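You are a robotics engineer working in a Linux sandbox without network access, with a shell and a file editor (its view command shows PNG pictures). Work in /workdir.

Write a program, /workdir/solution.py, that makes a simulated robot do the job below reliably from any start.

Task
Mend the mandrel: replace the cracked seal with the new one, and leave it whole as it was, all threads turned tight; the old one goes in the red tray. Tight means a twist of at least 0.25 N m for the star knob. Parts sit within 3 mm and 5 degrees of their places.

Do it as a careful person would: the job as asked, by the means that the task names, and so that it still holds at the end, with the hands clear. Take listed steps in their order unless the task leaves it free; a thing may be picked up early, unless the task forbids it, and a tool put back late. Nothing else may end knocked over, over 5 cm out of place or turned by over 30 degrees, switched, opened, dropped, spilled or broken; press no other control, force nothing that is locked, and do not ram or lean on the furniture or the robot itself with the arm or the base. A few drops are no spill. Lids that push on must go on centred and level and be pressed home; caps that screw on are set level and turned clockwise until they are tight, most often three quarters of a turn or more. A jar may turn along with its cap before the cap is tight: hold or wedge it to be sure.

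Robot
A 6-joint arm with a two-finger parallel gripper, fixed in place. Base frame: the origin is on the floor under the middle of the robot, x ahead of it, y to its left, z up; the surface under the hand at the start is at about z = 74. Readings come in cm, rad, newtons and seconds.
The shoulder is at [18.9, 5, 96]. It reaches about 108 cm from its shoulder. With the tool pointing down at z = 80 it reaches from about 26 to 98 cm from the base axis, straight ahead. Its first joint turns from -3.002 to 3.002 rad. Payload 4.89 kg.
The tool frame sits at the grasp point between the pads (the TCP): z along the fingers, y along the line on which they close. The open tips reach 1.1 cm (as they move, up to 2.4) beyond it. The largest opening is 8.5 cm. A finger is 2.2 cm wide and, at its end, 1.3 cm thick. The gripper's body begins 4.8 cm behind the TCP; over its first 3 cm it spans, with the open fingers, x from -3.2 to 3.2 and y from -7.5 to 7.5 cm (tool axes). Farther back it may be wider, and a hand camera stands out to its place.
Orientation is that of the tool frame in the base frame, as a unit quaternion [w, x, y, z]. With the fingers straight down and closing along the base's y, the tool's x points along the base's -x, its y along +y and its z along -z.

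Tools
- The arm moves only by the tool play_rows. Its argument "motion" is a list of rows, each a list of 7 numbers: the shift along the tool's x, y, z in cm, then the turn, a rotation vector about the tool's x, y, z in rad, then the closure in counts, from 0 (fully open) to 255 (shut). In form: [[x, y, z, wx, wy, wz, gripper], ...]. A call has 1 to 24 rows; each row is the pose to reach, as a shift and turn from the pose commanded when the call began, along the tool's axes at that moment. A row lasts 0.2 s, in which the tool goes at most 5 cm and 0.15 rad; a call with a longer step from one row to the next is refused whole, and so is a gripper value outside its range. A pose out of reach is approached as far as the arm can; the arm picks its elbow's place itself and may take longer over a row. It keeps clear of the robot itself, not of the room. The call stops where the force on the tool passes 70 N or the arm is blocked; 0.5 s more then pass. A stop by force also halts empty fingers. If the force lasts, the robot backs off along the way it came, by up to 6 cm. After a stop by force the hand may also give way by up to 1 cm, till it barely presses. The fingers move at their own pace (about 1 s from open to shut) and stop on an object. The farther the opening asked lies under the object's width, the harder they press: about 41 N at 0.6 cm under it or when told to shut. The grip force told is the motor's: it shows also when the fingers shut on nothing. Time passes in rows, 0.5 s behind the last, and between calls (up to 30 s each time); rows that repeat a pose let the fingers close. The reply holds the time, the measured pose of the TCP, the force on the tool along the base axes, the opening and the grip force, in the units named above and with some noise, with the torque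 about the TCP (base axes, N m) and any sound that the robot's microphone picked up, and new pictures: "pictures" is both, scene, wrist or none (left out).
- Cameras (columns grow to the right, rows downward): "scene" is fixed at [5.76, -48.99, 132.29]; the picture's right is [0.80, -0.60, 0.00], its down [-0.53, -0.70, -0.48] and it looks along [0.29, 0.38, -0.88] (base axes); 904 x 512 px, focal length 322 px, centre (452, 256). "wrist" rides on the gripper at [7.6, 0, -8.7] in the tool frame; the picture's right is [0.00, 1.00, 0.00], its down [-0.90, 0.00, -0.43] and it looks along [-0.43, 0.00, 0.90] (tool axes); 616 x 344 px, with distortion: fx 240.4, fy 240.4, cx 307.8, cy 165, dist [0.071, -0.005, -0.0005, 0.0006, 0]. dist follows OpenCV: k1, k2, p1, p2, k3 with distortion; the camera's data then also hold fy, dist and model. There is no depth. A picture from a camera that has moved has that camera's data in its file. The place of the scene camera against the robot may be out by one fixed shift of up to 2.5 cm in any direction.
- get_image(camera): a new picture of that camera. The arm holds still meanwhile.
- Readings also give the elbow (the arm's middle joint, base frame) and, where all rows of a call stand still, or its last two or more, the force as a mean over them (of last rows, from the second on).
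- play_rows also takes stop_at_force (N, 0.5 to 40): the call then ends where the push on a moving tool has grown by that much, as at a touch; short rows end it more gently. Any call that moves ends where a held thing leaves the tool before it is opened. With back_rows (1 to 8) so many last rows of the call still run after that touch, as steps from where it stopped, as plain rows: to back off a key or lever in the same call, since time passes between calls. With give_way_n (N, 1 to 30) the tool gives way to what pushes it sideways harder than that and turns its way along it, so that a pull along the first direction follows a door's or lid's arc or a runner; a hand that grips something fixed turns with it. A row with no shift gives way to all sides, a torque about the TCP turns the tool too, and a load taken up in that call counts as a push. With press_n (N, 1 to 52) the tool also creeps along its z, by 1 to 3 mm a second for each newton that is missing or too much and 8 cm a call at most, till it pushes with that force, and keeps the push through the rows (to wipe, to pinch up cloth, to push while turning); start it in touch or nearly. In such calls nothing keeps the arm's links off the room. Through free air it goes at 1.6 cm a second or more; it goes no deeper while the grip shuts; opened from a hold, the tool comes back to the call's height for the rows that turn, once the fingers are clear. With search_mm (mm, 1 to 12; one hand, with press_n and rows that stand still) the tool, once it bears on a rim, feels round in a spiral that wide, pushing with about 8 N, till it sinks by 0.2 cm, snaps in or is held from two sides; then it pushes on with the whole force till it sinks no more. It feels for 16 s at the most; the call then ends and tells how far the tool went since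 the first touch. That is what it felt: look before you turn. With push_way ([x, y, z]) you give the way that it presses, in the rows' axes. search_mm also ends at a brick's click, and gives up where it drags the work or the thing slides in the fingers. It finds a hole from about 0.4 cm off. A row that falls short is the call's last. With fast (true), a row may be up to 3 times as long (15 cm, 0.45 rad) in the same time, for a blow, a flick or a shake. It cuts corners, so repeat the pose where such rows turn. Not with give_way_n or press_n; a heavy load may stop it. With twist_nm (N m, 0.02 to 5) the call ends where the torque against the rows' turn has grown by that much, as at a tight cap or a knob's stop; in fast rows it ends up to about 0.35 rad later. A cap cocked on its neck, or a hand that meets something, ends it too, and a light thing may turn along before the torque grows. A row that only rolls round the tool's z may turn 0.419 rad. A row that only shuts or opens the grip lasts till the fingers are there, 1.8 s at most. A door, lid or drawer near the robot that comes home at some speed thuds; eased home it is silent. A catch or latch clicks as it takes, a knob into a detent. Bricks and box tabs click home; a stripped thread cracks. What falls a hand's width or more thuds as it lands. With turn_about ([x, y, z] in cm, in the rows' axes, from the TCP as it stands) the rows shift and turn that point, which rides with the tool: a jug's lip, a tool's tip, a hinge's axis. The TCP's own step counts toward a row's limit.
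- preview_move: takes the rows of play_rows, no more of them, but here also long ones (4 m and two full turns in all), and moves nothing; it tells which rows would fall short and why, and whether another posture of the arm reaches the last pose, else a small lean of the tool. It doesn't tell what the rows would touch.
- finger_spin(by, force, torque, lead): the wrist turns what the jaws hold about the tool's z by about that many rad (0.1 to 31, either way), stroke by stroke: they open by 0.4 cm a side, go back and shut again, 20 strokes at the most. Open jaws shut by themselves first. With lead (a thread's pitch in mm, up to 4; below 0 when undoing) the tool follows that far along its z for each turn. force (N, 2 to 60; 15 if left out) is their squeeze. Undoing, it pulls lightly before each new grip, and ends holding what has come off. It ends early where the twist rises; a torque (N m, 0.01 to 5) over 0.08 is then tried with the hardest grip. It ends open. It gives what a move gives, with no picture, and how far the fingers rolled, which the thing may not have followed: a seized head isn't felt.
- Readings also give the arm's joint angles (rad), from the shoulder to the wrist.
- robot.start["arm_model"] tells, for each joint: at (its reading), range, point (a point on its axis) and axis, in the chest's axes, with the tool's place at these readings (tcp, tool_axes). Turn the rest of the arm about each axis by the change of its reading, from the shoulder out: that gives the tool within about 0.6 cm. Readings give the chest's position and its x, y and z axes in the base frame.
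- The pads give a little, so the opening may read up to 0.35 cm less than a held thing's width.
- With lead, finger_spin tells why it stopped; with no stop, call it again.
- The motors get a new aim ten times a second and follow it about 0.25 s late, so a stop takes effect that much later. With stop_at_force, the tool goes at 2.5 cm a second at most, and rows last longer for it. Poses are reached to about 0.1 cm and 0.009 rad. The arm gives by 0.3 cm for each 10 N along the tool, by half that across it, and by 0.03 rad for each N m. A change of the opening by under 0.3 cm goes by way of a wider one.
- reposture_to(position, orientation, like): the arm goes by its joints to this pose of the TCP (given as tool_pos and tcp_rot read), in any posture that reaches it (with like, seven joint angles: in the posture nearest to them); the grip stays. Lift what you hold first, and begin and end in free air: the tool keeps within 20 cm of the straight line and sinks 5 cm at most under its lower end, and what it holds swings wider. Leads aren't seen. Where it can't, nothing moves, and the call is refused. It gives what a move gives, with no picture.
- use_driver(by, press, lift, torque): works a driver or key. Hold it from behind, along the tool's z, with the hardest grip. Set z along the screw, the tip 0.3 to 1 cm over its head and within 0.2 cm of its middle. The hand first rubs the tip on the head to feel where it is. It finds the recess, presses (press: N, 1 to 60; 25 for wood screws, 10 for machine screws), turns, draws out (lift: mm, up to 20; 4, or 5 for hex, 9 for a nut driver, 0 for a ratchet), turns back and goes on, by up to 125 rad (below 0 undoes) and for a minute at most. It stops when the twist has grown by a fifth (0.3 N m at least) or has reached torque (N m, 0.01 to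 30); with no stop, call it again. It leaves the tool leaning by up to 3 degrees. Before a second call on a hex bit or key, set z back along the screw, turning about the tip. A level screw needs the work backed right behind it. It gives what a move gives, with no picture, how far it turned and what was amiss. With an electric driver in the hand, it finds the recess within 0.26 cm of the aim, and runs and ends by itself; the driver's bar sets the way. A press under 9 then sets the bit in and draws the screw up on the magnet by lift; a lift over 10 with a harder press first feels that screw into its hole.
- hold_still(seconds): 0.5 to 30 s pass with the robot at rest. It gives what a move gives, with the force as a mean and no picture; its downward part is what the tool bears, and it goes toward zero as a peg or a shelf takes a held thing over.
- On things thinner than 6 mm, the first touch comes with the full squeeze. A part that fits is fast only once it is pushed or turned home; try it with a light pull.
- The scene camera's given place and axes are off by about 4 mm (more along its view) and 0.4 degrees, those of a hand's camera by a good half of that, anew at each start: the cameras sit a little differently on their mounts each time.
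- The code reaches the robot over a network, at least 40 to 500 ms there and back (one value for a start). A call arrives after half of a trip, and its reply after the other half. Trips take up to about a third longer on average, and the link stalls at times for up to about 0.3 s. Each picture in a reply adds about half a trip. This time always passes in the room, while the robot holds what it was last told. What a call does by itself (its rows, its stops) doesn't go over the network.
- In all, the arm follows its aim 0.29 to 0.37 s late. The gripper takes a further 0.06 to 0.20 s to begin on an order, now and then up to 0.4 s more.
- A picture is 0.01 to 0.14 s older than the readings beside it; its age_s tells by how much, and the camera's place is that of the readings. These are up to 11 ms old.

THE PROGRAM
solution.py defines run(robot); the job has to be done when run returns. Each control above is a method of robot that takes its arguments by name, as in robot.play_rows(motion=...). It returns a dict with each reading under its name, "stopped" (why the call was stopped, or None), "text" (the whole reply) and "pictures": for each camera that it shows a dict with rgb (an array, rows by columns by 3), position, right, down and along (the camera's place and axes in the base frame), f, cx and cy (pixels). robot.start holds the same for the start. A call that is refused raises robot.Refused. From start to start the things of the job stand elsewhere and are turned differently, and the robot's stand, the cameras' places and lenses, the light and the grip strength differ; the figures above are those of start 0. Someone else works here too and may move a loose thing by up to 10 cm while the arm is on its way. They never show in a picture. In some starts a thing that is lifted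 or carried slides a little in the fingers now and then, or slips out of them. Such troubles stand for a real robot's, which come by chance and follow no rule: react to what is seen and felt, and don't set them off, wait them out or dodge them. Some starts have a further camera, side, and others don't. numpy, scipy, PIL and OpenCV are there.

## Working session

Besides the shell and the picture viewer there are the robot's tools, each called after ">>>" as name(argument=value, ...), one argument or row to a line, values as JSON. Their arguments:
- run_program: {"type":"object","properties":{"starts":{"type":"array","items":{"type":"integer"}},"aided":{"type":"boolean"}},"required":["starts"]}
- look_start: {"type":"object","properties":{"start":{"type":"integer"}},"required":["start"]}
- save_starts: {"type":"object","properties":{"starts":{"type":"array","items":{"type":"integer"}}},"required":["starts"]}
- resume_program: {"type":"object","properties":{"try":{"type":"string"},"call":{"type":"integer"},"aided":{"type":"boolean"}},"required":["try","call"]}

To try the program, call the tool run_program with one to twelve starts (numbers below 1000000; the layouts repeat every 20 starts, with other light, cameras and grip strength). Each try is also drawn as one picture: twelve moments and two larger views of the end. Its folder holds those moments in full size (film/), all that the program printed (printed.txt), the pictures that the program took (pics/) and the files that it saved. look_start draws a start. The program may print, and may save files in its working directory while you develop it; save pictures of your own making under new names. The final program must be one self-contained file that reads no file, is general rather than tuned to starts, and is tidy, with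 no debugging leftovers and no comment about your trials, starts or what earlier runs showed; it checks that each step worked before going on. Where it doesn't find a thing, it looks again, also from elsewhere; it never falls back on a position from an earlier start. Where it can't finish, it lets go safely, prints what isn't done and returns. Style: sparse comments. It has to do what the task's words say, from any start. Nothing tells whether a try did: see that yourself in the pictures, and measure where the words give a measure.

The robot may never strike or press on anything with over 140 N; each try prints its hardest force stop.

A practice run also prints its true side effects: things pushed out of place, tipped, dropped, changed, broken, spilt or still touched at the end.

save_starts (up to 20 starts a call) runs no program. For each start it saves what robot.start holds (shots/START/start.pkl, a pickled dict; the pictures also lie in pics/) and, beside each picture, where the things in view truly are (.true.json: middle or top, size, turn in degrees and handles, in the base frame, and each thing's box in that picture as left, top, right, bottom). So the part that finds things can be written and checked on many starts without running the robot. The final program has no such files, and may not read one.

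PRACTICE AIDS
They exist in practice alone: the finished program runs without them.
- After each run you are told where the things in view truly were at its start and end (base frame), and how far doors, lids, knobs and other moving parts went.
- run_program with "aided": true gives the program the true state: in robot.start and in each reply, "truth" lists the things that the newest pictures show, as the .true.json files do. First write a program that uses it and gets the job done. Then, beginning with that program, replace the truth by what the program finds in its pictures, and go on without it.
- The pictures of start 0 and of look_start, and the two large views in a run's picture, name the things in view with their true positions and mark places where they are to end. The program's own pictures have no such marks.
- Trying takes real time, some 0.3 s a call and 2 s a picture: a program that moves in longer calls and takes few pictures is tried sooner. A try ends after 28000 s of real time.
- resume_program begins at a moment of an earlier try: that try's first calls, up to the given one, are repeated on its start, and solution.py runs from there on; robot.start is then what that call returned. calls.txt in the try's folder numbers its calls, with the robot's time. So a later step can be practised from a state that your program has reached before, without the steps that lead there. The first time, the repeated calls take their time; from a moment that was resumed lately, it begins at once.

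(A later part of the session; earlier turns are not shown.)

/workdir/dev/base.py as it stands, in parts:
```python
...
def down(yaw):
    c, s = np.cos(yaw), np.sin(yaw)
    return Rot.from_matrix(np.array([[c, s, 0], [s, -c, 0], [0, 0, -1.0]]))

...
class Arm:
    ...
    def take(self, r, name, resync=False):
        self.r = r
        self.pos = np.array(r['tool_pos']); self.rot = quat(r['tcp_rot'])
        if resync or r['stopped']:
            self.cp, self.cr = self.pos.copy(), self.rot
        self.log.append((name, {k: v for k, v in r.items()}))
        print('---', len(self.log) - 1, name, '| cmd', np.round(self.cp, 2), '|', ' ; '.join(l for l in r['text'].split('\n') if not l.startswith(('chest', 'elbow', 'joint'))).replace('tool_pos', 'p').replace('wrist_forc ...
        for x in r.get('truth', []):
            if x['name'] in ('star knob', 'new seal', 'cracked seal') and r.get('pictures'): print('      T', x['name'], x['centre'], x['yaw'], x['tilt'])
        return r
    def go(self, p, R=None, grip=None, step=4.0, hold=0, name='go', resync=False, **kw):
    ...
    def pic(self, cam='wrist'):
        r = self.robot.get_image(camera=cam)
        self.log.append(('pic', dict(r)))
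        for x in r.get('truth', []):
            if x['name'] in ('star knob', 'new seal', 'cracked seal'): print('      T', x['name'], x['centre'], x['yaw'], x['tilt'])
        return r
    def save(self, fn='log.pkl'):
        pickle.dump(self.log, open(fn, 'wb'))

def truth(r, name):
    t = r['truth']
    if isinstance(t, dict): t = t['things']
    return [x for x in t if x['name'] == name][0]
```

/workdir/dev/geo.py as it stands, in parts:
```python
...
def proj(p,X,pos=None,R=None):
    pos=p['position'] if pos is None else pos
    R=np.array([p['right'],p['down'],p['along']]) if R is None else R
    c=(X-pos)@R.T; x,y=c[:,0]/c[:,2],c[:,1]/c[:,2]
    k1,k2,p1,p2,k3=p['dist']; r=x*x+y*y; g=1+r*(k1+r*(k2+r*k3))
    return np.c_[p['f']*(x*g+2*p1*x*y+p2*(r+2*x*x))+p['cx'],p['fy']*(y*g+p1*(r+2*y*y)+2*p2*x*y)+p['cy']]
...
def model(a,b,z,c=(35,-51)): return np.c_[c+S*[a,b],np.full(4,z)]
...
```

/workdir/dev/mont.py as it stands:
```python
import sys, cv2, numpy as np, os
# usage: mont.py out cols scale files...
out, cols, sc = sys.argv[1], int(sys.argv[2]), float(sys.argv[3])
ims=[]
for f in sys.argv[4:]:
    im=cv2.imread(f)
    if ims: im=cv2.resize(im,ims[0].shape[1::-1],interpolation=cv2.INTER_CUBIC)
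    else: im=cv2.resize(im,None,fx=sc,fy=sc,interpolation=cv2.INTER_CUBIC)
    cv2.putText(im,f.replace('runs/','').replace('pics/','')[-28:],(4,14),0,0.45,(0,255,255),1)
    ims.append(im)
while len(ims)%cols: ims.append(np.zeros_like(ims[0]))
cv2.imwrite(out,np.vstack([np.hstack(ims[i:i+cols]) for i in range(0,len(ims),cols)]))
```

```bash
cd /workdir; d=$(ls -d runs/*/ | tail -1); grep -E '^---|T star' $d/printed.txt | sed -E 's/\| cmd [^|]*\|//; s/; F: [^;]*;/;/; s/t: [0-9.]+ ;//; s/mean force/F/; s/tcp_rot/q/'
```

```text
--- 0 start   p: [34.94, -37.25, 106.01] ; q: [0.0, 0.0, 1.0, 0.0] ; M: [0.03, -0.01, 0.0] ; width: 8.53 ; force: 0.1
      T star knob [35.0, -51.0, 80.9] -180.0 0
--- 1 go   p: [34.98, -51.0, 95.14] ; q: [-0.001, 0.707, 0.707, -0.001] ; M: [0.01, 0.02, 0.0] ; width: 8.53 ; force: 0.1
--- 2 go   p: [34.82, -51.05, 87.12] ; q: [-0.001, 0.707, 0.708, -0.002] ; M: [0.04, -0.01, -0.01] ; width: 5.81 ; force: 0.1
--- 3 go   p: [34.93, -51.02, 82.95] ; q: [0.0, 0.707, 0.708, -0.002] ; F: [0.35, 0.1, -0.49] ; M: [0.01, 0.0, -0.02] ; width: 5.81 ; force: 0.0
--- 4 fix   p: [35.16, -50.84, 82.45] ; q: [0.0, 0.706, 0.708, 0.002] ; M: [-0.02, -0.02, 0.04] ; width: 5.81 ; force: 0.1
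--- 5 fix   p: [34.94, -51.29, 82.62] ; q: [0.001, 0.709, 0.706, -0.001] ; M: [-0.01, 0.0, 0.01] ; width: 5.81 ; force: 0.1
--- 6 go   p: [34.92, -51.11, 82.8] ; q: [0.002, 0.708, 0.706, -0.001] ; F: [2.04, -0.94, 1.33] ; M: [-0.29, 0.35, 0.06] ; width: 4.15 ; force: 39.2
--- 7 roll -0.01   p: [34.92, -51.11, 82.8] ; q: [0.001, 0.702, 0.712, 0.0] ; F: [7.03, -1.47, 2.02] ; M: [-0.06, -0.18, 0.06] ; width: 4.15 ; force: 39.5
--- 8 roll -0.01   p: [34.92, -51.11, 82.8] ; q: [0.001, 0.698, 0.716, -0.001] ; F: [4.81, 0.46, 2.34] ; M: [-0.24, 0.45, 0.03] ; width: 4.15 ; force: 39.5
--- 9 roll -0.01   p: [34.92, -51.1, 82.8] ; q: [0.001, 0.691, 0.723, 0.0] ; F: [6.9, -1.6, 1.85] ; M: [0.01, -0.28, 0.06] ; width: 4.15 ; force: 39.3
--- 10 roll -0.01   p: [34.92, -51.1, 82.8] ; q: [0.003, 0.688, 0.726, -0.002] ; F: [5.49, -3.49, 1.7] ; M: [-0.29, 0.38, 0.06] ; width: 4.15 ; force: 39.9
--- 11 roll -0.01   p: [34.93, -51.1, 82.8] ; q: [0.002, 0.681, 0.732, -0.001] ; F: [4.4, -3.46, 1.49] ; M: [0.1, 0.04, -0.05] ; width: 4.15 ; force: 39.8
--- 12 roll -0.01   p: [34.93, -51.1, 82.8] ; q: [0.001, 0.675, 0.737, -0.001] ; F: [4.98, -3.25, 1.48] ; M: [-0.09, -0.43, 0.02] ; width: 4.15 ; force: 39.3
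--- 13 roll -0.01   p: [34.93, -51.1, 82.8] ; q: [0.003, 0.672, 0.74, -0.003] ; F: [4.96, -3.91, 1.43] ; M: [0.34, -0.22, -0.07] ; width: 4.15 ; force: 38.9
--- 14 roll -0.01   p: [34.94, -51.1, 82.8] ; q: [0.002, 0.666, 0.746, -0.003] ; F: [5.06, -3.27, 1.61] ; M: [0.17, -0.41, -0.02] ; width: 4.15 ; force: 39.3
--- 15 roll -0.01   p: [34.94, -51.09, 82.8] ; q: [0.003, 0.659, 0.752, -0.002] ; F: [5.6, -3.76, 1.56] ; M: [0.27, 0.07, -0.07] ; width: 4.15 ; force: 38.8
--- 16 roll -0.01   p: [34.94, -51.1, 82.8] ; q: [0.003, 0.655, 0.755, -0.001] ; F: [4.97, -3.41, 1.31] ; M: [-0.34, 0.1, 0.01] ; width: 4.15 ; force: 39.0
--- 17 roll -0.01   p: [34.94, -51.1, 82.8] ; q: [0.003, 0.649, 0.761, -0.001] ; F: [7.28, -1.36, 1.91] ; M: [-0.12, -0.15, 0.04] ; width: 4.15 ; force: 39.0
--- 18 roll -0.01   p: [34.95, -51.1, 82.8] ; q: [0.002, 0.642, 0.767, -0.001] ; F: [6.41, -1.15, 1.8] ; M: [0.32, -0.59, -0.03] ; width: 4.15 ; force: 39.6
      T star knob [35.0, -51.0, 81.0] -170.0 0
--- 20 roll -0.10   p: [34.96, -51.1, 82.8] ; q: [0.002, 0.602, 0.798, 0.001] ; F: [7.25, -1.5, 1.82] ; M: [-0.31, 0.36, 0.02] ; width: 4.15 ; force: 39.8
--- 21 roll -0.10   p: [35.12, -51.22, 82.8] ; q: [0.002, 0.561, 0.828, 0.001] ; F: [6.56, -0.61, 1.86] ; M: [0.28, -0.31, -0.04] ; width: 4.15 ; force: 39.3
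--- 22 roll -0.10   p: [35.13, -51.21, 82.79] ; q: [0.003, 0.523, 0.852, 0.001] ; F: [7.38, -1.1, 1.97] ; M: [0.22, -0.41, -0.04] ; width: 4.15 ; force: 39.4
--- 23 roll -0.10   p: [35.15, -51.21, 82.79] ; q: [0.002, 0.478, 0.878, 0.002] ; F: [8.48, 1.51, 2.08] ; M: [0.03, -0.39, -0.08] ; width: 4.15 ; force: 39.3
--- 24 roll -0.10   p: [35.16, -51.19, 82.79] ; q: [0.004, 0.433, 0.902, 0.0] ; F: [7.28, -1.67, 2.01] ; M: [0.5, -0.43, -0.02] ; width: 4.13 ; force: 39.4
--- 25 roll -0.10   p: [35.17, -51.18, 82.79] ; q: [0.003, 0.39, 0.921, 0.001] ; F: [8.64, 1.67, 2.04] ; M: [-0.24, -0.17, -0.02] ; width: 4.13 ; force: 38.7
      T star knob [35.0, -51.0, 81.0] -136.0 0
--- 27 roll 0.10   p: [35.16, -51.19, 82.79] ; q: [0.002, 0.431, 0.902, 0.002] ; F: [6.34, -1.32, 1.58] ; M: [0.16, -0.59, -0.08] ; width: 4.13 ; force: 40.1
--- 28 roll 0.10   p: [35.15, -51.2, 82.78] ; q: [0.003, 0.475, 0.88, 0.002] ; F: [6.57, -1.92, 2.14] ; M: [-0.27, 0.46, 0.01] ; width: 4.13 ; force: 38.9
--- 29 roll 0.10   p: [35.13, -51.21, 82.78] ; q: [0.003, 0.518, 0.855, 0.0] ; F: [6.09, -1.66, 1.31] ; M: [-0.52, 0.45, 0.02] ; width: 4.13 ; force: 39.3
--- 30 roll 0.10   p: [35.12, -51.22, 82.77] ; q: [0.002, 0.562, 0.827, 0.001] ; F: [5.48, -2.32, 1.77] ; M: [0.22, -0.61, 0.03] ; width: 4.13 ; force: 39.6
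--- 31 roll 0.10   p: [35.1, -51.22, 82.77] ; q: [0.002, 0.603, 0.797, 0.0] ; F: [4.43, -3.54, 1.31] ; M: [0.09, -0.13, -0.06] ; width: 4.13 ; force: 39.4
--- 32 roll 0.03   p: [35.1, -51.22, 82.77] ; q: [0.003, 0.614, 0.789, 0.0] ; F: [5.14, -3.51, 1.67] ; M: [-0.28, 0.46, 0.03] ; width: 4.13 ; force: 39.0
--- 33 roll 0.03   p: [35.09, -51.22, 82.76] ; q: [0.002, 0.627, 0.779, 0.001] ; F: [4.67, -2.92, 1.4] ; M: [-0.09, -0.46, 0.02] ; width: 4.13 ; force: 38.6
--- 34 roll 0.03   p: [35.09, -51.22, 82.76] ; q: [0.003, 0.637, 0.771, 0.001] ; F: [4.5, -3.08, 1.74] ; M: [-0.08, -0.31, 0.03] ; width: 4.13 ; force: 39.3
--- 35 roll 0.03   p: [35.08, -51.22, 82.76] ; q: [0.003, 0.65, 0.76, 0.002] ; F: [4.58, -3.9, 0.26] ; M: [-0.02, -0.54, 0.0] ; width: 4.13 ; force: 39.2
--- 36 roll 0.03   p: [35.08, -51.22, 82.76] ; q: [0.003, 0.66, 0.752, 0.001] ; F: [4.52, -3.74, 0.11] ; M: [0.2, -0.48, 0.03] ; width: 4.13 ; force: 39.5
--- 37 roll 0.03   p: [35.07, -51.22, 82.76] ; q: [0.002, 0.672, 0.741, 0.0] ; F: [5.16, -4.53, 0.09] ; M: [0.16, -0.21, 0.01] ; width: 4.13 ; force: 39.1
--- 38 roll 0.03   p: [35.07, -51.22, 82.76] ; q: [0.002, 0.683, 0.731, 0.0] ; F: [4.58, -4.01, -0.3] ; M: [0.19, -0.09, -0.08] ; width: 4.15 ; force: 39.3
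--- 39 roll 0.03   p: [35.03, -51.3, 82.8] ; q: [0.002, 0.694, 0.72, -0.001] ; F: [4.85, -4.18, 0.33] ; M: [0.2, -0.37, -0.1] ; width: 4.15 ; force: 39.5
--- 40 roll 0.03   p: [35.03, -51.3, 82.8] ; q: [0.002, 0.704, 0.71, -0.001] ; F: [6.01, -3.02, 0.52] ; M: [0.29, -0.35, -0.05] ; width: 4.15 ; force: 39.5
--- 41 roll 0.03   p: [35.02, -51.3, 82.8] ; q: [0.002, 0.716, 0.698, -0.001] ; F: [5.42, -4.3, 0.32] ; M: [-0.21, -0.08, 0.18] ; width: 4.15 ; force: 39.6
--- 42 roll 0.03   p: [35.02, -51.3, 82.8] ; q: [0.002, 0.724, 0.689, -0.001] ; F: [5.03, -3.5, 0.09] ; M: [-0.44, 0.0, 0.17] ; width: 4.15 ; force: 39.3
--- 43 roll 0.03   p: [35.01, -51.29, 82.8] ; q: [0.003, 0.735, 0.678, -0.001] ; F: [4.59, -4.03, 0.04] ; M: [0.27, -0.43, 0.08] ; width: 4.15 ; force: 39.1
--- 44 roll 0.03   p: [35.01, -51.29, 82.8] ; q: [0.003, 0.745, 0.667, -0.003] ; F: [1.76, -4.15, 0.51] ; M: [-0.22, 0.07, 0.23] ; width: 4.15 ; force: 39.7
--- 45 roll 0.03   p: [35.01, -51.29, 82.8] ; q: [0.001, 0.754, 0.657, 0.0] ; F: [0.78, -4.27, 0.29] ; M: [0.1, -0.32, 0.11] ; width: 4.15 ; force: 38.7
--- 46 roll 0.03   p: [35.0, -51.29, 82.8] ; q: [0.002, 0.762, 0.647, -0.002] ; F: [2.81, -2.96, 0.82] ; M: [0.08, 0.24, 0.31] ; width: 4.15 ; force: 39.6
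--- 47 roll 0.03   p: [35.0, -51.29, 82.8] ; q: [0.002, 0.771, 0.637, -0.002] ; F: [3.09, -3.12, 0.96] ; M: [-0.22, -0.06, 0.34] ; width: 4.15 ; force: 39.2
--- 48 roll 0.03   p: [34.99, -51.29, 82.8] ; q: [0.001, 0.781, 0.624, 0.0] ; F: [3.03, -3.17, 0.74] ; M: [0.21, -0.01, 0.39] ; width: 4.15 ; force: 39.4
--- 49 roll 0.03   p: [34.99, -51.29, 82.8] ; q: [0.002, 0.788, 0.615, 0.0] ; F: [3.51, -3.22, 0.65] ; M: [-0.25, 0.03, 0.48] ; width: 4.15 ; force: 39.4
--- 50 roll 0.03   p: [34.99, -51.28, 82.79] ; q: [0.003, 0.797, 0.604, -0.001] ; F: [3.31, -2.42, 2.35] ; M: [0.5, 0.25, 0.37] ; width: 4.15 ; force: 39.5
--- 51 roll 0.03   p: [34.98, -51.28, 82.79] ; q: [0.002, 0.806, 0.592, -0.001] ; F: [2.57, -2.52, 2.08] ; M: [-0.34, -0.53, 0.65] ; width: 4.15 ; force: 39.6
--- 52 roll 0.03   p: [34.98, -51.28, 82.79] ; q: [0.002, 0.813, 0.582, 0.0] ; F: [3.03, -2.81, 2.47] ; M: [0.27, 0.48, 0.6] ; width: 4.15 ; force: 39.9
--- 53 roll 0.03   p: [35.01, -51.18, 82.63] ; q: [0.0, 0.822, 0.569, 0.002] ; F: [2.57, -2.56, 2.65] ; M: [-0.46, -0.5, 0.81] ; width: 4.2 ; force: 40.5
--- 54 roll 0.03   p: [35.02, -51.17, 82.62] ; q: [0.001, 0.83, 0.558, -0.001] ; F: [-1.12, -4.07, 1.0] ; M: [-0.67, -0.51, 0.98] ; width: 4.2 ; force: 40.4
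--- 55 roll 0.03   p: [35.01, -51.16, 82.61] ; q: [0.002, 0.837, 0.547, -0.001] ; F: [-0.29, -1.5, 1.11] ; M: [0.15, 0.31, 1.04] ; width: 4.2 ; force: 40.8
--- 56 roll 0.03   p: [35.01, -51.15, 82.6] ; q: [0.002, 0.846, 0.533, -0.001] ; F: [1.75, -2.4, 0.77] ; M: [0.17, -0.08, 0.93] ; width: 4.23 ; force: 40.7
--- 57 roll 0.03   p: [35.01, -51.14, 82.6] ; q: [0.003, 0.852, 0.524, 0.0] ; F: [3.22, -2.8, 0.92] ; M: [0.69, 0.49, 0.89] ; width: 4.23 ; force: 40.8
--- 58 roll 0.03   p: [34.96, -51.12, 82.62] ; q: [0.001, 0.86, 0.511, 0.0] ; F: [3.19, -2.92, 0.67] ; M: [-0.45, -0.26, 1.38] ; width: 4.28 ; force: 40.7
--- 59 roll 0.03   p: [34.97, -51.11, 82.62] ; q: [0.001, 0.866, 0.5, -0.001] ; F: [4.24, -0.25, 1.23] ; M: [-0.16, -0.08, 1.3] ; width: 4.28 ; force: 40.4
--- 60 roll 0.03   p: [34.98, -51.08, 82.61] ; q: [0.001, 0.874, 0.486, 0.001] ; F: [5.15, -0.37, 0.67] ; M: [0.32, 0.14, 1.08] ; width: 4.33 ; force: 41.4
--- 61 roll 0.03   p: [34.98, -51.07, 82.59] ; q: [0.001, 0.88, 0.474, 0.001] ; F: [5.14, -0.48, 0.44] ; M: [0.05, -0.01, 1.18] ; width: 4.35 ; force: 40.7
--- 62 roll 0.03   p: [34.98, -51.07, 82.58] ; q: [0.001, 0.888, 0.459, 0.001] ; F: [4.6, -1.03, 0.52] ; M: [0.07, 0.08, 1.19] ; width: 4.41 ; force: 40.1
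--- 63 roll 0.03   p: [34.96, -51.1, 82.57] ; q: [0.001, 0.896, 0.444, 0.001] ; F: [1.67, 1.4, 0.61] ; M: [-0.46, -0.35, 0.93] ; width: 4.46 ; force: 41.1
--- 64 roll 0.03   p: [34.85, -51.09, 82.55] ; q: [0.0, 0.904, 0.428, 0.002] ; F: [3.95, -0.25, 0.17] ; M: [0.5, 0.35, 0.81] ; width: 4.49 ; force: 40.3
--- 65 roll 0.03   p: [34.87, -51.06, 82.54] ; q: [-0.001, 0.91, 0.415, 0.003] ; F: [4.11, -1.6, -0.29] ; M: [-0.33, -0.27, 0.9] ; width: 4.49 ; force: 41.1
--- 66 roll 0.03   p: [34.85, -51.08, 82.54] ; q: [0.002, 0.917, 0.398, 0.001] ; F: [4.41, -0.75, 0.02] ; M: [0.35, 0.29, 0.87] ; width: 4.53 ; force: 41.0
      T star knob [35.0, -51.0, 80.9] 154.0 0
--- 68 go   p: [35.03, -51.13, 82.81] ; q: [0.0, 0.922, 0.387, 0.002] ; F: [0.12, -0.14, 0.03] ; M: [0.0, -0.02, 0.02] ; width: 5.91 ; force: 0.0
--- 69 go   p: [34.93, -51.18, 90.98] ; q: [0.001, 0.922, 0.387, 0.002] ; M: [0.01, 0.0, -0.04] ; width: 5.91 ; force: 0.1
      T star knob [35.0, -51.0, 80.9] 154.0 0
```

```bash
cd /workdir; sed -i "s/self.log.append((name, {k: v for k, v in r.items()}))/self.log.append((name, dict(r, cp=self.cp.copy(), cr=self.cr.as_matrix())))/; s/self.log.append(('pic', dict(r)))/self.log.append(('pic', dict(r, cp=self.cp.copy(), cr=self.cr.as_matrix())))/" dev/base.py
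cat > dev/e5.py <<'E'
def run(robot):
    a = Arm(robot)
    k = np.array(truth(robot.start, 'star knob')['centre'])
    a.go([k[0], k[1], 104], down(np.pi / 2))
    rng = np.random.default_rng(1)
    for yaw in (90, 90, 90, 150, 150, 30, 30, 90):
        p = np.r_[k[:2] + rng.uniform(-1.5, 1.5, 2), rng.uniform(88, 93)]
        a.go(p, down(np.radians(yaw)), hold=1, pictures='wrist')
        a.go(p + [0, 0, -2], step=0.7, hold=1, pictures='wrist')
        a.go(p + [0.15, -0.1, -2], hold=1, pictures='wrist')
    a.save()
E
cat dev/base.py dev/e5.py > solution.py
```

```text
(no output)
```

>>> run_program(
  starts=[1,9,14],
  aided=true,
)

```text
start 1: the program ran to its end; ended at 40 s after 25 calls; force stops 0; side effects: none; picture: runs/008_start1/film.png
truly, at the start (base frame, cm): new seal middle [39.4, -73.6, 74.9], turned -117.0 degrees; star knob middle [35.0, -56.0, 80.9], turned -180.0 degrees; cracked seal middle [35.0, -56.0, 78.3], turned -180.0 degrees; red tray top [14.2, -67.0, 74.4], turned -179.0 degrees; tray middle [14.2, -67.0, 75.7], turned -179.0 degrees
truly, at the end (base frame, cm): new seal middle [39.4, -73.6, 74.9], turned -117.0 degrees; star knob middle [35.0, -56.0, 80.9], turned -180.0 degrees; cracked seal middle [35.0, -56.0, 78.3], turned -180.0 degrees; red tray top [14.2, -67.0, 74.4], turned -179.0 degrees; tray middle [14.2, -67.0, 75.7], turned -179.0 degrees; leaflet middle [51.7, -92.6, 87.3], turned -177.0 degrees
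0.03] ; width: 8.53 ; force: 0.0
      T new seal [39.4, -73.6, 74.9] -117.0 0
      T star knob [35.0, -56.0, 80.9] -180.0 0
      T cracked seal [35.0, -56.0, 78.3] -180.0 0
--- 19 go | cmd [ 35.01 -57.2   88.02] | t: 30.4 ; p: [34.95, -57.25, 87.86] ; tcp_rot: [0.0, 0.966, 0.259, -0.001] ; F: [-1.0, 1.3, 0.1] ; M: [-0.01, -0.01, 0.01] ; width: 8.53 ; force: 0.1
      T new seal [39.4, -73.6, 74.9] -117.0 0
      T star knob [35.0, -56.0, 80.9] -180.0 0
      T cracked seal [35.0, -56.0, 78.3] -180.0 0
--- 20 go | cmd [ 34.11 -56.71  91.75] | t: 31.6 ; p: [34.04, -56.78, 91.76] ; tcp_rot: [0.001, 0.966, 0.258, -0.001] ; F: [-0.6, 0.4, -0.2] ; M: [0.01, -0.01, 0.01] ; width: 8.53 ; force: 0.1
      T new seal [39.4, -73.6, 74.9] -117.0 0
      T star knob [35.0, -56.0, 80.9] -180.0 0
      T cracked seal [35.0, -56.0, 78.3] -180.0 0
--- 21 go | cmd [ 34.11 -56.71  89.75] | t: 33.1 ; p: [34.14, -56.72, 89.72] ; tcp_rot: [0.0, 0.966, 0.259, -0.001] ; F: [-1.1, -0.4, -0.1] ; M: [-0.02, 0.01, 0.03] ; width: 8.53 ; force: 0.0
      T new seal [39.4, -73.6, 74.9] -117.0 0
      T star knob [35.0, -56.0, 80.9] -180.0 0
      T cracked seal [35.0, -56.0, 78.3] -180.0 0
--- 22 go | cmd [ 34.26 -56.81  89.75] | t: 34.2 ; p: [34.27, -56.83, 89.7] ; tcp_rot: [0.0, 0.966, 0.259, -0.001] ; F: [0.1, 0.4, -0.3] ; M: [0.0, 0.03, 0.0] ; width: 8.53 ; force: 0.1
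      T new seal [39.4, -73.6, 74.9] -117.0 0
      T star knob [35.0, -56.0, 80.9] -180.0 0
      T cracked seal [35.0, -56.0, 78.3] -180.0 0
--- 23 go | cmd [ 34.34 -56.04  92.9 ] | t: 36.9 ; p: [34.24, -56.1, 92.79] ; tcp_rot: [0.002, 0.708, 0.706, 0.0] ; F: [0.6, 0.1, -0.3] ; M: [0.01, 0.0, 0.02] ; width: 8.53 ; force: 0.1
      T new seal [39.4, -73.6, 74.9] -117.0 0
      T star knob [35.0, -56.0, 80.9] -180.0 0
      T cracked seal [35.0, -56.0, 78.3] -180.0 0
--- 24 go | cmd [ 34.34 -56.04  90.9 ] | t: 38.4 ; p: [34.25, -56.09, 90.88] ; tcp_rot: [0.002, 0.708, 0.706, 0.0] ; F: [0.1, -0.3, 0.7] ; M: [0.05, 0.02, 0.0] ; width: 8.53 ; force: 0.0
      T new seal [39.4, -73.6, 74.9] -117.0 0
      T star knob [35.0, -56.0, 80.9] -180.0 0
      T cracked seal [35.0, -56.0, 78.3] -180.0 0
--- 25 go | cmd [ 34.49 -56.14  90.9 ] | t: 39.5 ; p: [34.35, -56.27, 90.91] ; tcp_rot: [0.002, 0.708, 0.706, 0.0] ; F: [0.9, 0.2, 0.6] ; M: [-0.02, -0.01, 0.0] ; width: 8.53 ; force: 0.1
      T new seal [39.4, -73.6, 74.9] -117.0 0
      T star knob [35.0, -56.0, 80.9] -180.0 0
      T cracked seal [35.0, -56.0, 78.3] -180.0 0

start 9: the program ran to its end; ended at 47 s after 25 calls; force stops 0; side effects: none; picture: runs/008_start9/film.png
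truly, at the start (base frame, cm): new seal middle [53.9, -57.4, 74.9], turned -86.0 degrees; star knob middle [35.0, -51.0, 80.9], turned -180.0 degrees; cracked seal middle [35.0, -51.0, 78.3], turned -180.0 degrees; red tray top [17.7, -54.7, 74.4], turned -162.0 degrees
truly, at the end (base frame, cm): new seal middle [53.9, -57.4, 74.9], turned -86.0 degrees; star knob middle [35.0, -51.0, 80.9], turned -180.0 degrees; cracked seal middle [35.0, -51.0, 78.3], turned -180.0 degrees; red tray top [17.7, -54.7, 74.4], turned -162.0 degrees; tray middle [17.7, -54.7, 75.7], turned -162.0 degrees; leaflet middle [51.1, -88.6, 87.3], turned -176.0 degrees
1, -0.04] ; width: 8.52 ; force: 0.0
      T new seal [53.9, -57.4, 74.9] -86.0 0
      T star knob [35.0, -51.0, 80.9] -180.0 0
      T cracked seal [35.0, -51.0, 78.3] -180.0 0
--- 19 go | cmd [ 35.01 -52.2   88.02] | t: 36.3 ; p: [34.81, -52.23, 87.89] ; tcp_rot: [-0.002, 0.966, 0.259, -0.001] ; F: [0.6, -0.1, 0.0] ; M: [0.0, 0.0, 0.03] ; width: 8.52 ; force: 0.1
      T new seal [53.9, -57.4, 74.9] -86.0 0
      T star knob [35.0, -51.0, 80.9] -180.0 0
      T cracked seal [35.0, -51.0, 78.3] -180.0 0
--- 20 go | cmd [ 34.11 -51.71  91.75] | t: 37.6 ; p: [33.96, -51.64, 91.64] ; tcp_rot: [-0.003, 0.966, 0.259, 0.0] ; F: [0.0, 0.9, 0.2] ; M: [-0.01, 0.0, 0.0] ; width: 8.52 ; force: 0.0
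      T new seal [53.9, -57.4, 74.9] -86.0 0
      T star knob [35.0, -51.0, 80.9] -180.0 0
      T cracked seal [35.0, -51.0, 78.3] -180.0 0
--- 21 go | cmd [ 34.11 -51.71  89.75] | t: 39.4 ; p: [33.95, -51.8, 89.57] ; tcp_rot: [-0.003, 0.966, 0.259, 0.0] ; F: [0.5, 0.0, -0.6] ; M: [0.0, 0.0, 0.0] ; width: 8.52 ; force: 0.0
      T new seal [53.9, -57.4, 74.9] -86.0 0
      T star knob [35.0, -51.0, 80.9] -180.0 0
      T cracked seal [35.0, -51.0, 78.3] -180.0 0
--- 22 go | cmd [ 34.26 -51.81  89.75] | t: 40.7 ; p: [34.07, -51.88, 89.65] ; tcp_rot: [-0.002, 0.966, 0.259, -0.001] ; F: [-0.3, -0.6, -0.1] ; M: [0.03, -0.04, 0.02] ; width: 8.52 ; force: 0.0
      T new seal [53.9, -57.4, 74.9] -86.0 0
      T star knob [35.0, -51.0, 80.9] -180.0 0
      T cracked seal [35.0, -51.0, 78.3] -180.0 0
--- 23 go | cmd [ 34.34 -51.04  92.9 ] | t: 43.5 ; p: [34.4, -50.93, 92.94] ; tcp_rot: [-0.002, 0.707, 0.707, 0.0] ; F: [-0.4, 0.0, 1.0] ; M: [-0.01, -0.03, 0.03] ; width: 8.52 ; force: 0.0
      T new seal [53.9, -57.4, 74.9] -86.0 0
      T star knob [35.0, -51.0, 80.9] -180.0 0
      T cracked seal [35.0, -51.0, 78.3] -180.0 0
--- 24 go | cmd [ 34.34 -51.04  90.9 ] | t: 45.2 ; p: [34.33, -51.21, 90.99] ; tcp_rot: [-0.002, 0.708, 0.706, 0.0] ; F: [0.3, 0.0, 0.0] ; M: [0.0, -0.04, -0.02] ; width: 8.52 ; force: 0.1
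      T new seal [53.9, -57.4, 74.9] -86.0 0
      T star knob [35.0, -51.0, 80.9] -180.0 0
      T cracked seal [35.0, -51.0, 78.3] -180.0 0
--- 25 go | cmd [ 34.49 -51.14  90.9 ] | t: 46.5 ; p: [34.45, -51.22, 90.8] ; tcp_rot: [-0.002, 0.708, 0.706, 0.0] ; F: [0.2, 0.0, -0.2] ; M: [-0.02, -0.01, -0.02] ; width: 8.52 ; force: 0.0
      T new seal [53.9, -57.4, 74.9] -86.0 0
      T star knob [35.0, -51.0, 80.9] -180.0 0
      T cracked seal [35.0, -51.0, 78.3] -180.0 0

start 14: the program ran to its end; ended at 45 s after 25 calls; force stops 0; side effects: none; picture: runs/008_start14/film.png
truly, at the start (base frame, cm): new seal middle [74.1, -55.4, 74.9], turned -154.0 degrees; star knob middle [50.0, -61.0, 80.9], turned -180.0 degrees; cracked seal middle [50.0, -61.0, 78.3], turned -180.0 degrees; red tray top [30.0, -65.9, 74.4], turned -168.0 degrees; tray middle [30.0, -65.9, 75.7], turned -168.0 degrees
truly, at the end (base frame, cm): new seal middle [74.1, -55.4, 74.9], turned -154.0 degrees; star knob middle [50.0, -61.0, 80.9], turned -180.0 degrees; cracked seal middle [50.0, -61.0, 78.3], turned -180.0 degrees; red tray top [30.0, -65.9, 74.4], turned -168.0 degrees; tray middle [30.0, -65.9, 75.7], turned -168.0 degrees; leaflet middle [64.6, -93.4, 87.3], turned -174.0 degrees
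force: 0.1
      T new seal [74.1, -55.4, 74.9] -154.0 0
      T star knob [50.0, -61.0, 80.9] -180.0 0
      T cracked seal [50.0, -61.0, 78.3] -180.0 0
--- 19 go | cmd [ 50.01 -62.2   88.02] | t: 35.0 ; p: [50.0, -62.12, 87.91] ; tcp_rot: [-0.002, 0.966, 0.258, -0.001] ; F: [-0.1, 0.3, 0.7] ; M: [0.01, 0.05, 0.03] ; width: 8.52 ; force: 0.1
      T new seal [74.1, -55.4, 74.9] -154.0 0
      T star knob [50.0, -61.0, 80.9] -180.0 0
      T cracked seal [50.0, -61.0, 78.3] -180.0 0
--- 20 go | cmd [ 49.11 -61.71  91.75] | t: 36.4 ; p: [49.11, -61.72, 91.71] ; tcp_rot: [-0.001, 0.966, 0.258, 0.0] ; F: [-0.3, -0.1, -0.1] ; M: [0.01, 0.0, 0.0] ; width: 8.52 ; force: 0.1
      T new seal [74.1, -55.4, 74.9] -154.0 0
      T star knob [50.0, -61.0, 80.9] -180.0 0
      T cracked seal [50.0, -61.0, 78.3] -180.0 0
--- 21 go | cmd [ 49.11 -61.71  89.75] | t: 38.1 ; p: [49.15, -61.72, 89.64] ; tcp_rot: [-0.002, 0.966, 0.258, -0.001] ; F: [-0.1, -0.4, -1.3] ; M: [0.01, -0.02, -0.02] ; width: 8.52 ; force: 0.2
      T new seal [74.1, -55.4, 74.9] -154.0 0
      T star knob [50.0, -61.0, 80.9] -180.0 0
      T cracked seal [50.0, -61.0, 78.3] -180.0 0
--- 22 go | cmd [ 49.26 -61.81  89.75] | t: 39.5 ; p: [49.22, -61.82, 89.68] ; tcp_rot: [-0.001, 0.966, 0.258, -0.001] ; F: [-0.3, 1.0, 0.8] ; M: [0.01, 0.01, 0.02] ; width: 8.52 ; force: 0.1
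      T new seal [74.1, -55.4, 74.9] -154.0 0
      T star knob [50.0, -61.0, 80.9] -180.0 0
      T cracked seal [50.0, -61.0, 78.3] -180.0 0
--- 23 go | cmd [ 49.34 -61.04  92.9 ] | t: 42.2 ; p: [49.27, -60.93, 92.78] ; tcp_rot: [0.001, 0.708, 0.706, -0.001] ; F: [-0.2, 0.9, -0.4] ; M: [-0.02, 0.02, 0.02] ; width: 8.52 ; force: 0.1
      T new seal [74.1, -55.4, 74.9] -154.0 0
      T star knob [50.0, -61.0, 80.9] -180.0 0
      T cracked seal [50.0, -61.0, 78.3] -180.0 0
--- 24 go | cmd [ 49.34 -61.04  90.9 ] | t: 44.0 ; p: [49.27, -61.11, 90.83] ; tcp_rot: [0.001, 0.708, 0.706, -0.001] ; F: [-0.3, 0.2, -0.2] ; M: [-0.02, 0.03, 0.01] ; width: 8.52 ; force: 0.1
      T new seal [74.1, -55.4, 74.9] -154.0 0
      T star knob [50.0, -61.0, 80.9] -180.0 0
      T cracked seal [50.0, -61.0, 78.3] -180.0 0
--- 25 go | cmd [ 49.49 -61.14  90.9 ] | t: 45.3 ; p: [49.4, -61.12, 90.7] ; tcp_rot: [0.001, 0.708, 0.706, -0.001] ; F: [0.1, 1.2, -0.3] ; M: [0.01, -0.01, -0.01] ; width: 8.52 ; force: 0.1
      T new seal [74.1, -55.4, 74.9] -154.0 0
      T star knob [50.0, -61.0, 80.9] -180.0 0
      T cracked seal [50.0, -61.0, 78.3] -180.0 0
```

```bash
cd /workdir; ls runs
```

```text
002_start1
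003_start0
004_start0
005_start0
006_start0
007_start0
008_start1
008_start14
008_start9
```

```bash
cd /workdir; python3 dev/mont.py dev/m.png 3 1 runs/008_start{1,9,14}/pics/002_wrist.png runs/008_start{1,9,14}/pics/012_wrist.png runs/008_start{1,9,14}/pics/019_wrist.png; ls runs/008_start1/pics | head -8
```

```text
000_scene.json
000_scene.png
000_wrist.json
000_wrist.png
002_wrist.json
002_wrist.png
003_wrist.json
003_wrist.png[ WARN:0@0.084] global loadsave.cpp:275 findDecoder imread_('runs/008_start1/pics/019_wrist.png'): can't open/read file: check file path/integrity
Traceback (most recent call last):
  File "/workdir/dev/mont.py", line 7, in <module>
    if ims: im=cv2.resize(im,ims[0].shape[1::-1],interpolation=cv2.INTER_CUBIC)
               ~~~~~~~~~~^^^^^^^^^^^^^^^^^^^^^^^^^^^^^^^^^^^^^^^^^^^^^^^^^^^^^^
cv2.error: OpenCV(4.12.0) /io/opencv/modules/imgproc/src/resize.cpp:4208: error: (-215:Assertion failed) !ssize.empty() in function 'resize'
```

View /workdir/dev/m.png

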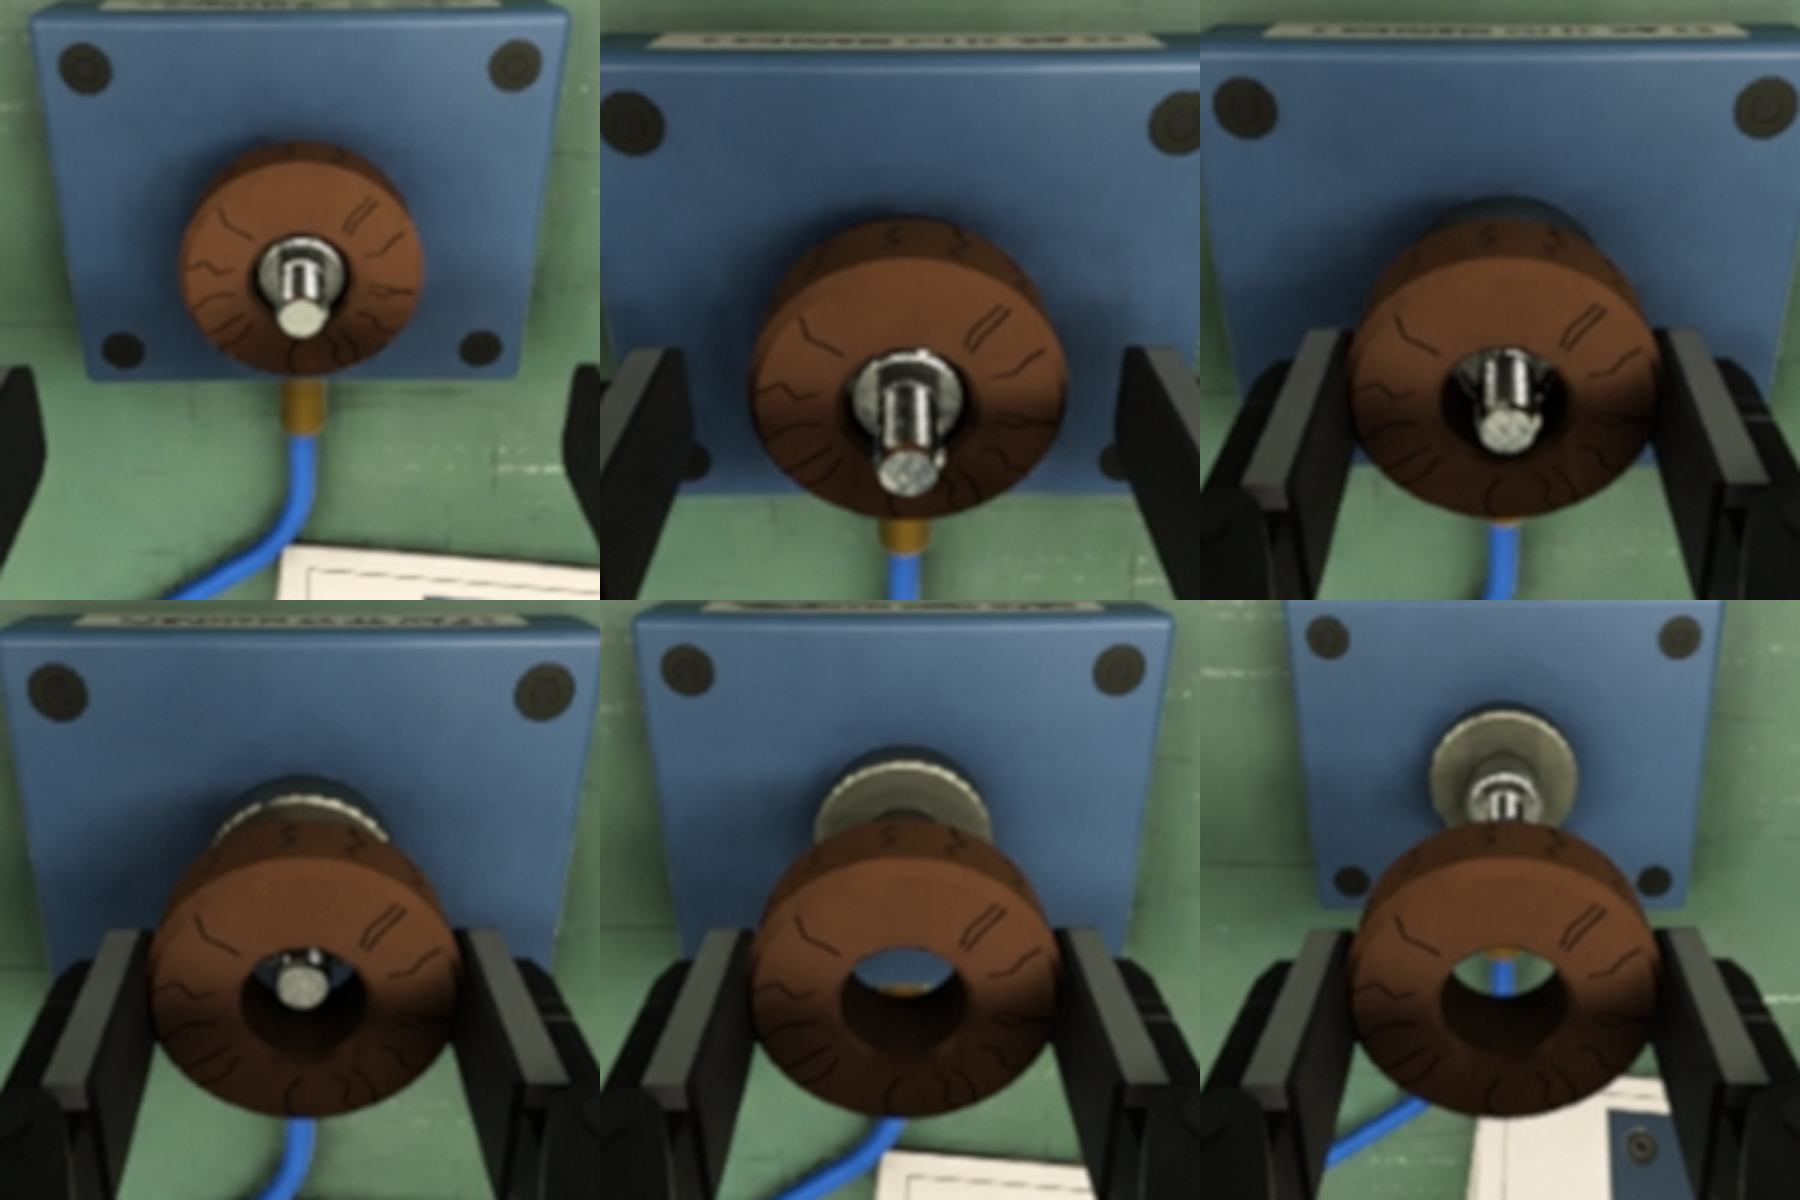

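```bash
cd /workdir; fs=""; for i in 2 12 19; do for s in 1 9 14; do fs="$fs $(ls runs/008_start$s/pics/*_wrist.png | sed -n ${i}p)"; done; done; python3 dev/mont.py dev/m.png 3 0.8 $fs
cat > dev/geo2.py <<'E'
exec(open('dev/geo.py').read().split('obs=[]')[0])
def spots(p,guess):
    g=p['rgb'][:,:,2].astype(np.float32)
    out=[]
    for u,v in guess:
        r=12; u0,v0=int(round(u)),int(round(v))
        w=cv2.GaussianBlur(g[v0-r:v0+r+1,u0-r:u0+r+1],(0,0),0.7)
        w=cv2.resize(w,None,fx=5,fy=5,interpolation=cv2.INTER_CUBIC); R=5*r+2
        b=cv2.GaussianBlur(w,(0,0),10)[R-25:R+25,R-25:R+25]; j,i=np.unravel_index(b.argmin(),b.shape); j+=R-25;i+=R-25
        lo=w[j,i]; hi=np.median(w)
        m=(w<lo+0.45*(hi-lo)).astype(np.uint8)
        n,l,st,c=cv2.connectedComponentsWithStats(m)
        i=l[j,i]
        if i==0 or st[i,0]==0 or st[i,1]==0 or st[i,0]+st[i,2]==len(w) or st[i,1]+st[i,3]==len(w) or st[i,4]<0.72*st[i,2]*st[i,3]: out.append([np.nan]*2); continue
        out.append((c[i]-R)/5+[u0,v0])
    return np.array(out)
for f in sys.argv[1:]:
    obs=[]
    L=pickle.load(open(f,'rb'))
    k=np.array([x for x in L[0][1]['truth'] if x['name']=='star knob'][0]['centre'][:2])
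    for n,r in L[1:]:
        if 'wrist' in r.get('pictures',{}) and 'tool_pos' in r:
            p=r['pictures']['wrist']; o=spots(p,proj(p,model(4.9,3.9,76.2,k)))
            if np.isfinite(o[:,0]).sum()>=2: obs.append((r,p,o))
    print(f,len(obs),sum(np.isfinite(o[2]).sum() for o in obs)/2)
    A=np.array([[0,1,0],[-0.9027,0,-0.4303],[-0.4303,0,0.9027]])
    def res(x,w,wr,split=False):
        out=[]
        for r,p,o in obs:
            q=r['tcp_rot'];T=Rot.from_quat(q[1:]+q[:1]); C=Rot.from_matrix(r['cr'])
            R=wr[0]*np.array([p['right'],p['down'],p['along']])+wr[1]*T.apply(A)+wr[2]*C.apply(A)
            pos=w[0]*p['position']+w[1]*(r['tool_pos']+T.apply([7.56,0,-8.8]))+w[2]*(r['cp']+C.apply([7.56,0,-8.8]))
            pos=pos+T.apply([x[3],x[4],0]); R=Rot.from_rotvec(x[5:8]).as_matrix()@R
            d=(proj(p,model(*x[:3],k+x[8:10]),pos,R)-o)
            out.append(np.nan_to_num(d).ravel())
        return out if split else np.concatenate(out)
    for w,wr in [((1,0,0),(1,0,0)),((0,1,0),(0,1,0)),((0,0,1),(0,0,1)),((0,0,1),(.5,.5,0)),((.5,.5,0),(.5,.5,0)),((1/3,1/3,1/3),(.5,.5,0)),((.2,.2,.6),(.4,.4,.2))]:
        s=least_squares(res,[4.9,3.9,76.2,0,0,0,0,0,0,0],args=(w,wr),loss='soft_l1')
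        print(np.round(w,1),np.round(wr,1),s.x,round(np.sqrt(np.mean(s.fun[s.fun!=0]**2)),2))
E
python3 dev/geo2.py runs/008_start*/log.pkl
```

```text
runs/008_start1/log.pkl 24 86.0
[1 0 0] [1 0 0] [ 4.957  3.919 75.628  0.883  0.232  0.025  0.003  0.001  0.027 -0.025] 0.81
[0 1 0] [0 1 0] [ 4.916  3.885 75.624  0.319  0.087  0.002 -0.001  0.001  0.036  0.017] 0.63
[0 0 1] [0 0 1] [ 4.827  3.818 76.132  0.295  0.02   0.009 -0.005 -0.     0.089  0.034] 0.38
[0 0 1] [0.5 0.5 0. ] [ 4.791  3.784 76.315  0.233  0.11   0.006 -0.001  0.     0.099  0.033] 0.35
[0.5 0.5 0. ] [0.5 0.5 0. ] [ 4.924  3.892 75.665  0.546  0.131  0.012 -0.     0.001  0.033 -0.003] 0.5
[0.3 0.3 0.3] [0.5 0.5 0. ] [ 4.874  3.853 75.9    0.425  0.121  0.01  -0.     0.     0.053  0.01 ] 0.39
[0.2 0.2 0.6] [0.4 0.4 0.2] [ 4.848  3.832 76.03   0.354  0.099  0.009 -0.001  0.     0.069  0.02 ] 0.33
runs/008_start14/log.pkl 24 88.0
[1 0 0] [1 0 0] [ 4.866  3.847 75.948  0.235  0.278  0.003  0.005  0.003  0.06  -0.009] 0.71
[0 1 0] [0 1 0] [ 4.804  3.798 76.153 -0.078 -0.008 -0.005 -0.006 -0.     0.028 -0.027] 0.63
[0 0 1] [0 0 1] [ 4.866  3.851 76.12   0.406 -0.001  0.011 -0.005  0.     0.09  -0.054] 0.44
[0 0 1] [0.5 0.5 0. ] [ 4.896  3.872 75.885  0.276  0.019  0.002 -0.005 -0.     0.087 -0.   ] 0.31
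[0.5 0.5 0. ] [0.5 0.5 0. ] [ 4.819  3.81  76.109  0.03   0.146 -0.002  0.     0.002  0.036 -0.019] 0.49
[0.3 0.3 0.3] [0.5 0.5 0. ] [ 4.843  3.829 76.041  0.106  0.106 -0.001 -0.002  0.001  0.054 -0.013] 0.34
[0.2 0.2 0.6] [0.4 0.4 0.2] [ 4.857  3.841 76.031  0.195  0.064  0.002 -0.003  0.001  0.068 -0.019] 0.26
runs/008_start9/log.pkl 24 89.0
[1 0 0] [1 0 0] [ 4.802  3.794 76.069  0.132  0.157  0.001  0.002  0.001  0.021  0.03 ] 0.53
[0 1 0] [0 1 0] [ 4.805  3.796 76.171  0.295  0.195  0.011  0.005  0.001  0.003  0.009] 0.72
[0 0 1] [0 0 1] [ 4.804  3.802 76.128  0.152 -0.041  0.005 -0.005 -0.002  0.134 -0.014] 0.7
[0 0 1] [0.5 0.5 0. ] [ 4.813  3.805 76.145  0.277 -0.107  0.009 -0.011 -0.003  0.136  0.014] 0.65
[0.5 0.5 0. ] [0.5 0.5 0. ] [ 4.792  3.785 76.175  0.188  0.151  0.005  0.003  0.001  0.01   0.02 ] 0.47
[0.3 0.3 0.3] [0.5 0.5 0. ] [ 4.791  3.785 76.193  0.19   0.054  0.006 -0.002 -0.001  0.051  0.017] 0.41
[0.2 0.2 0.6] [0.4 0.4 0.2] [ 4.793  3.789 76.186  0.177 -0.005  0.006 -0.005 -0.001  0.084  0.009] 0.44
```

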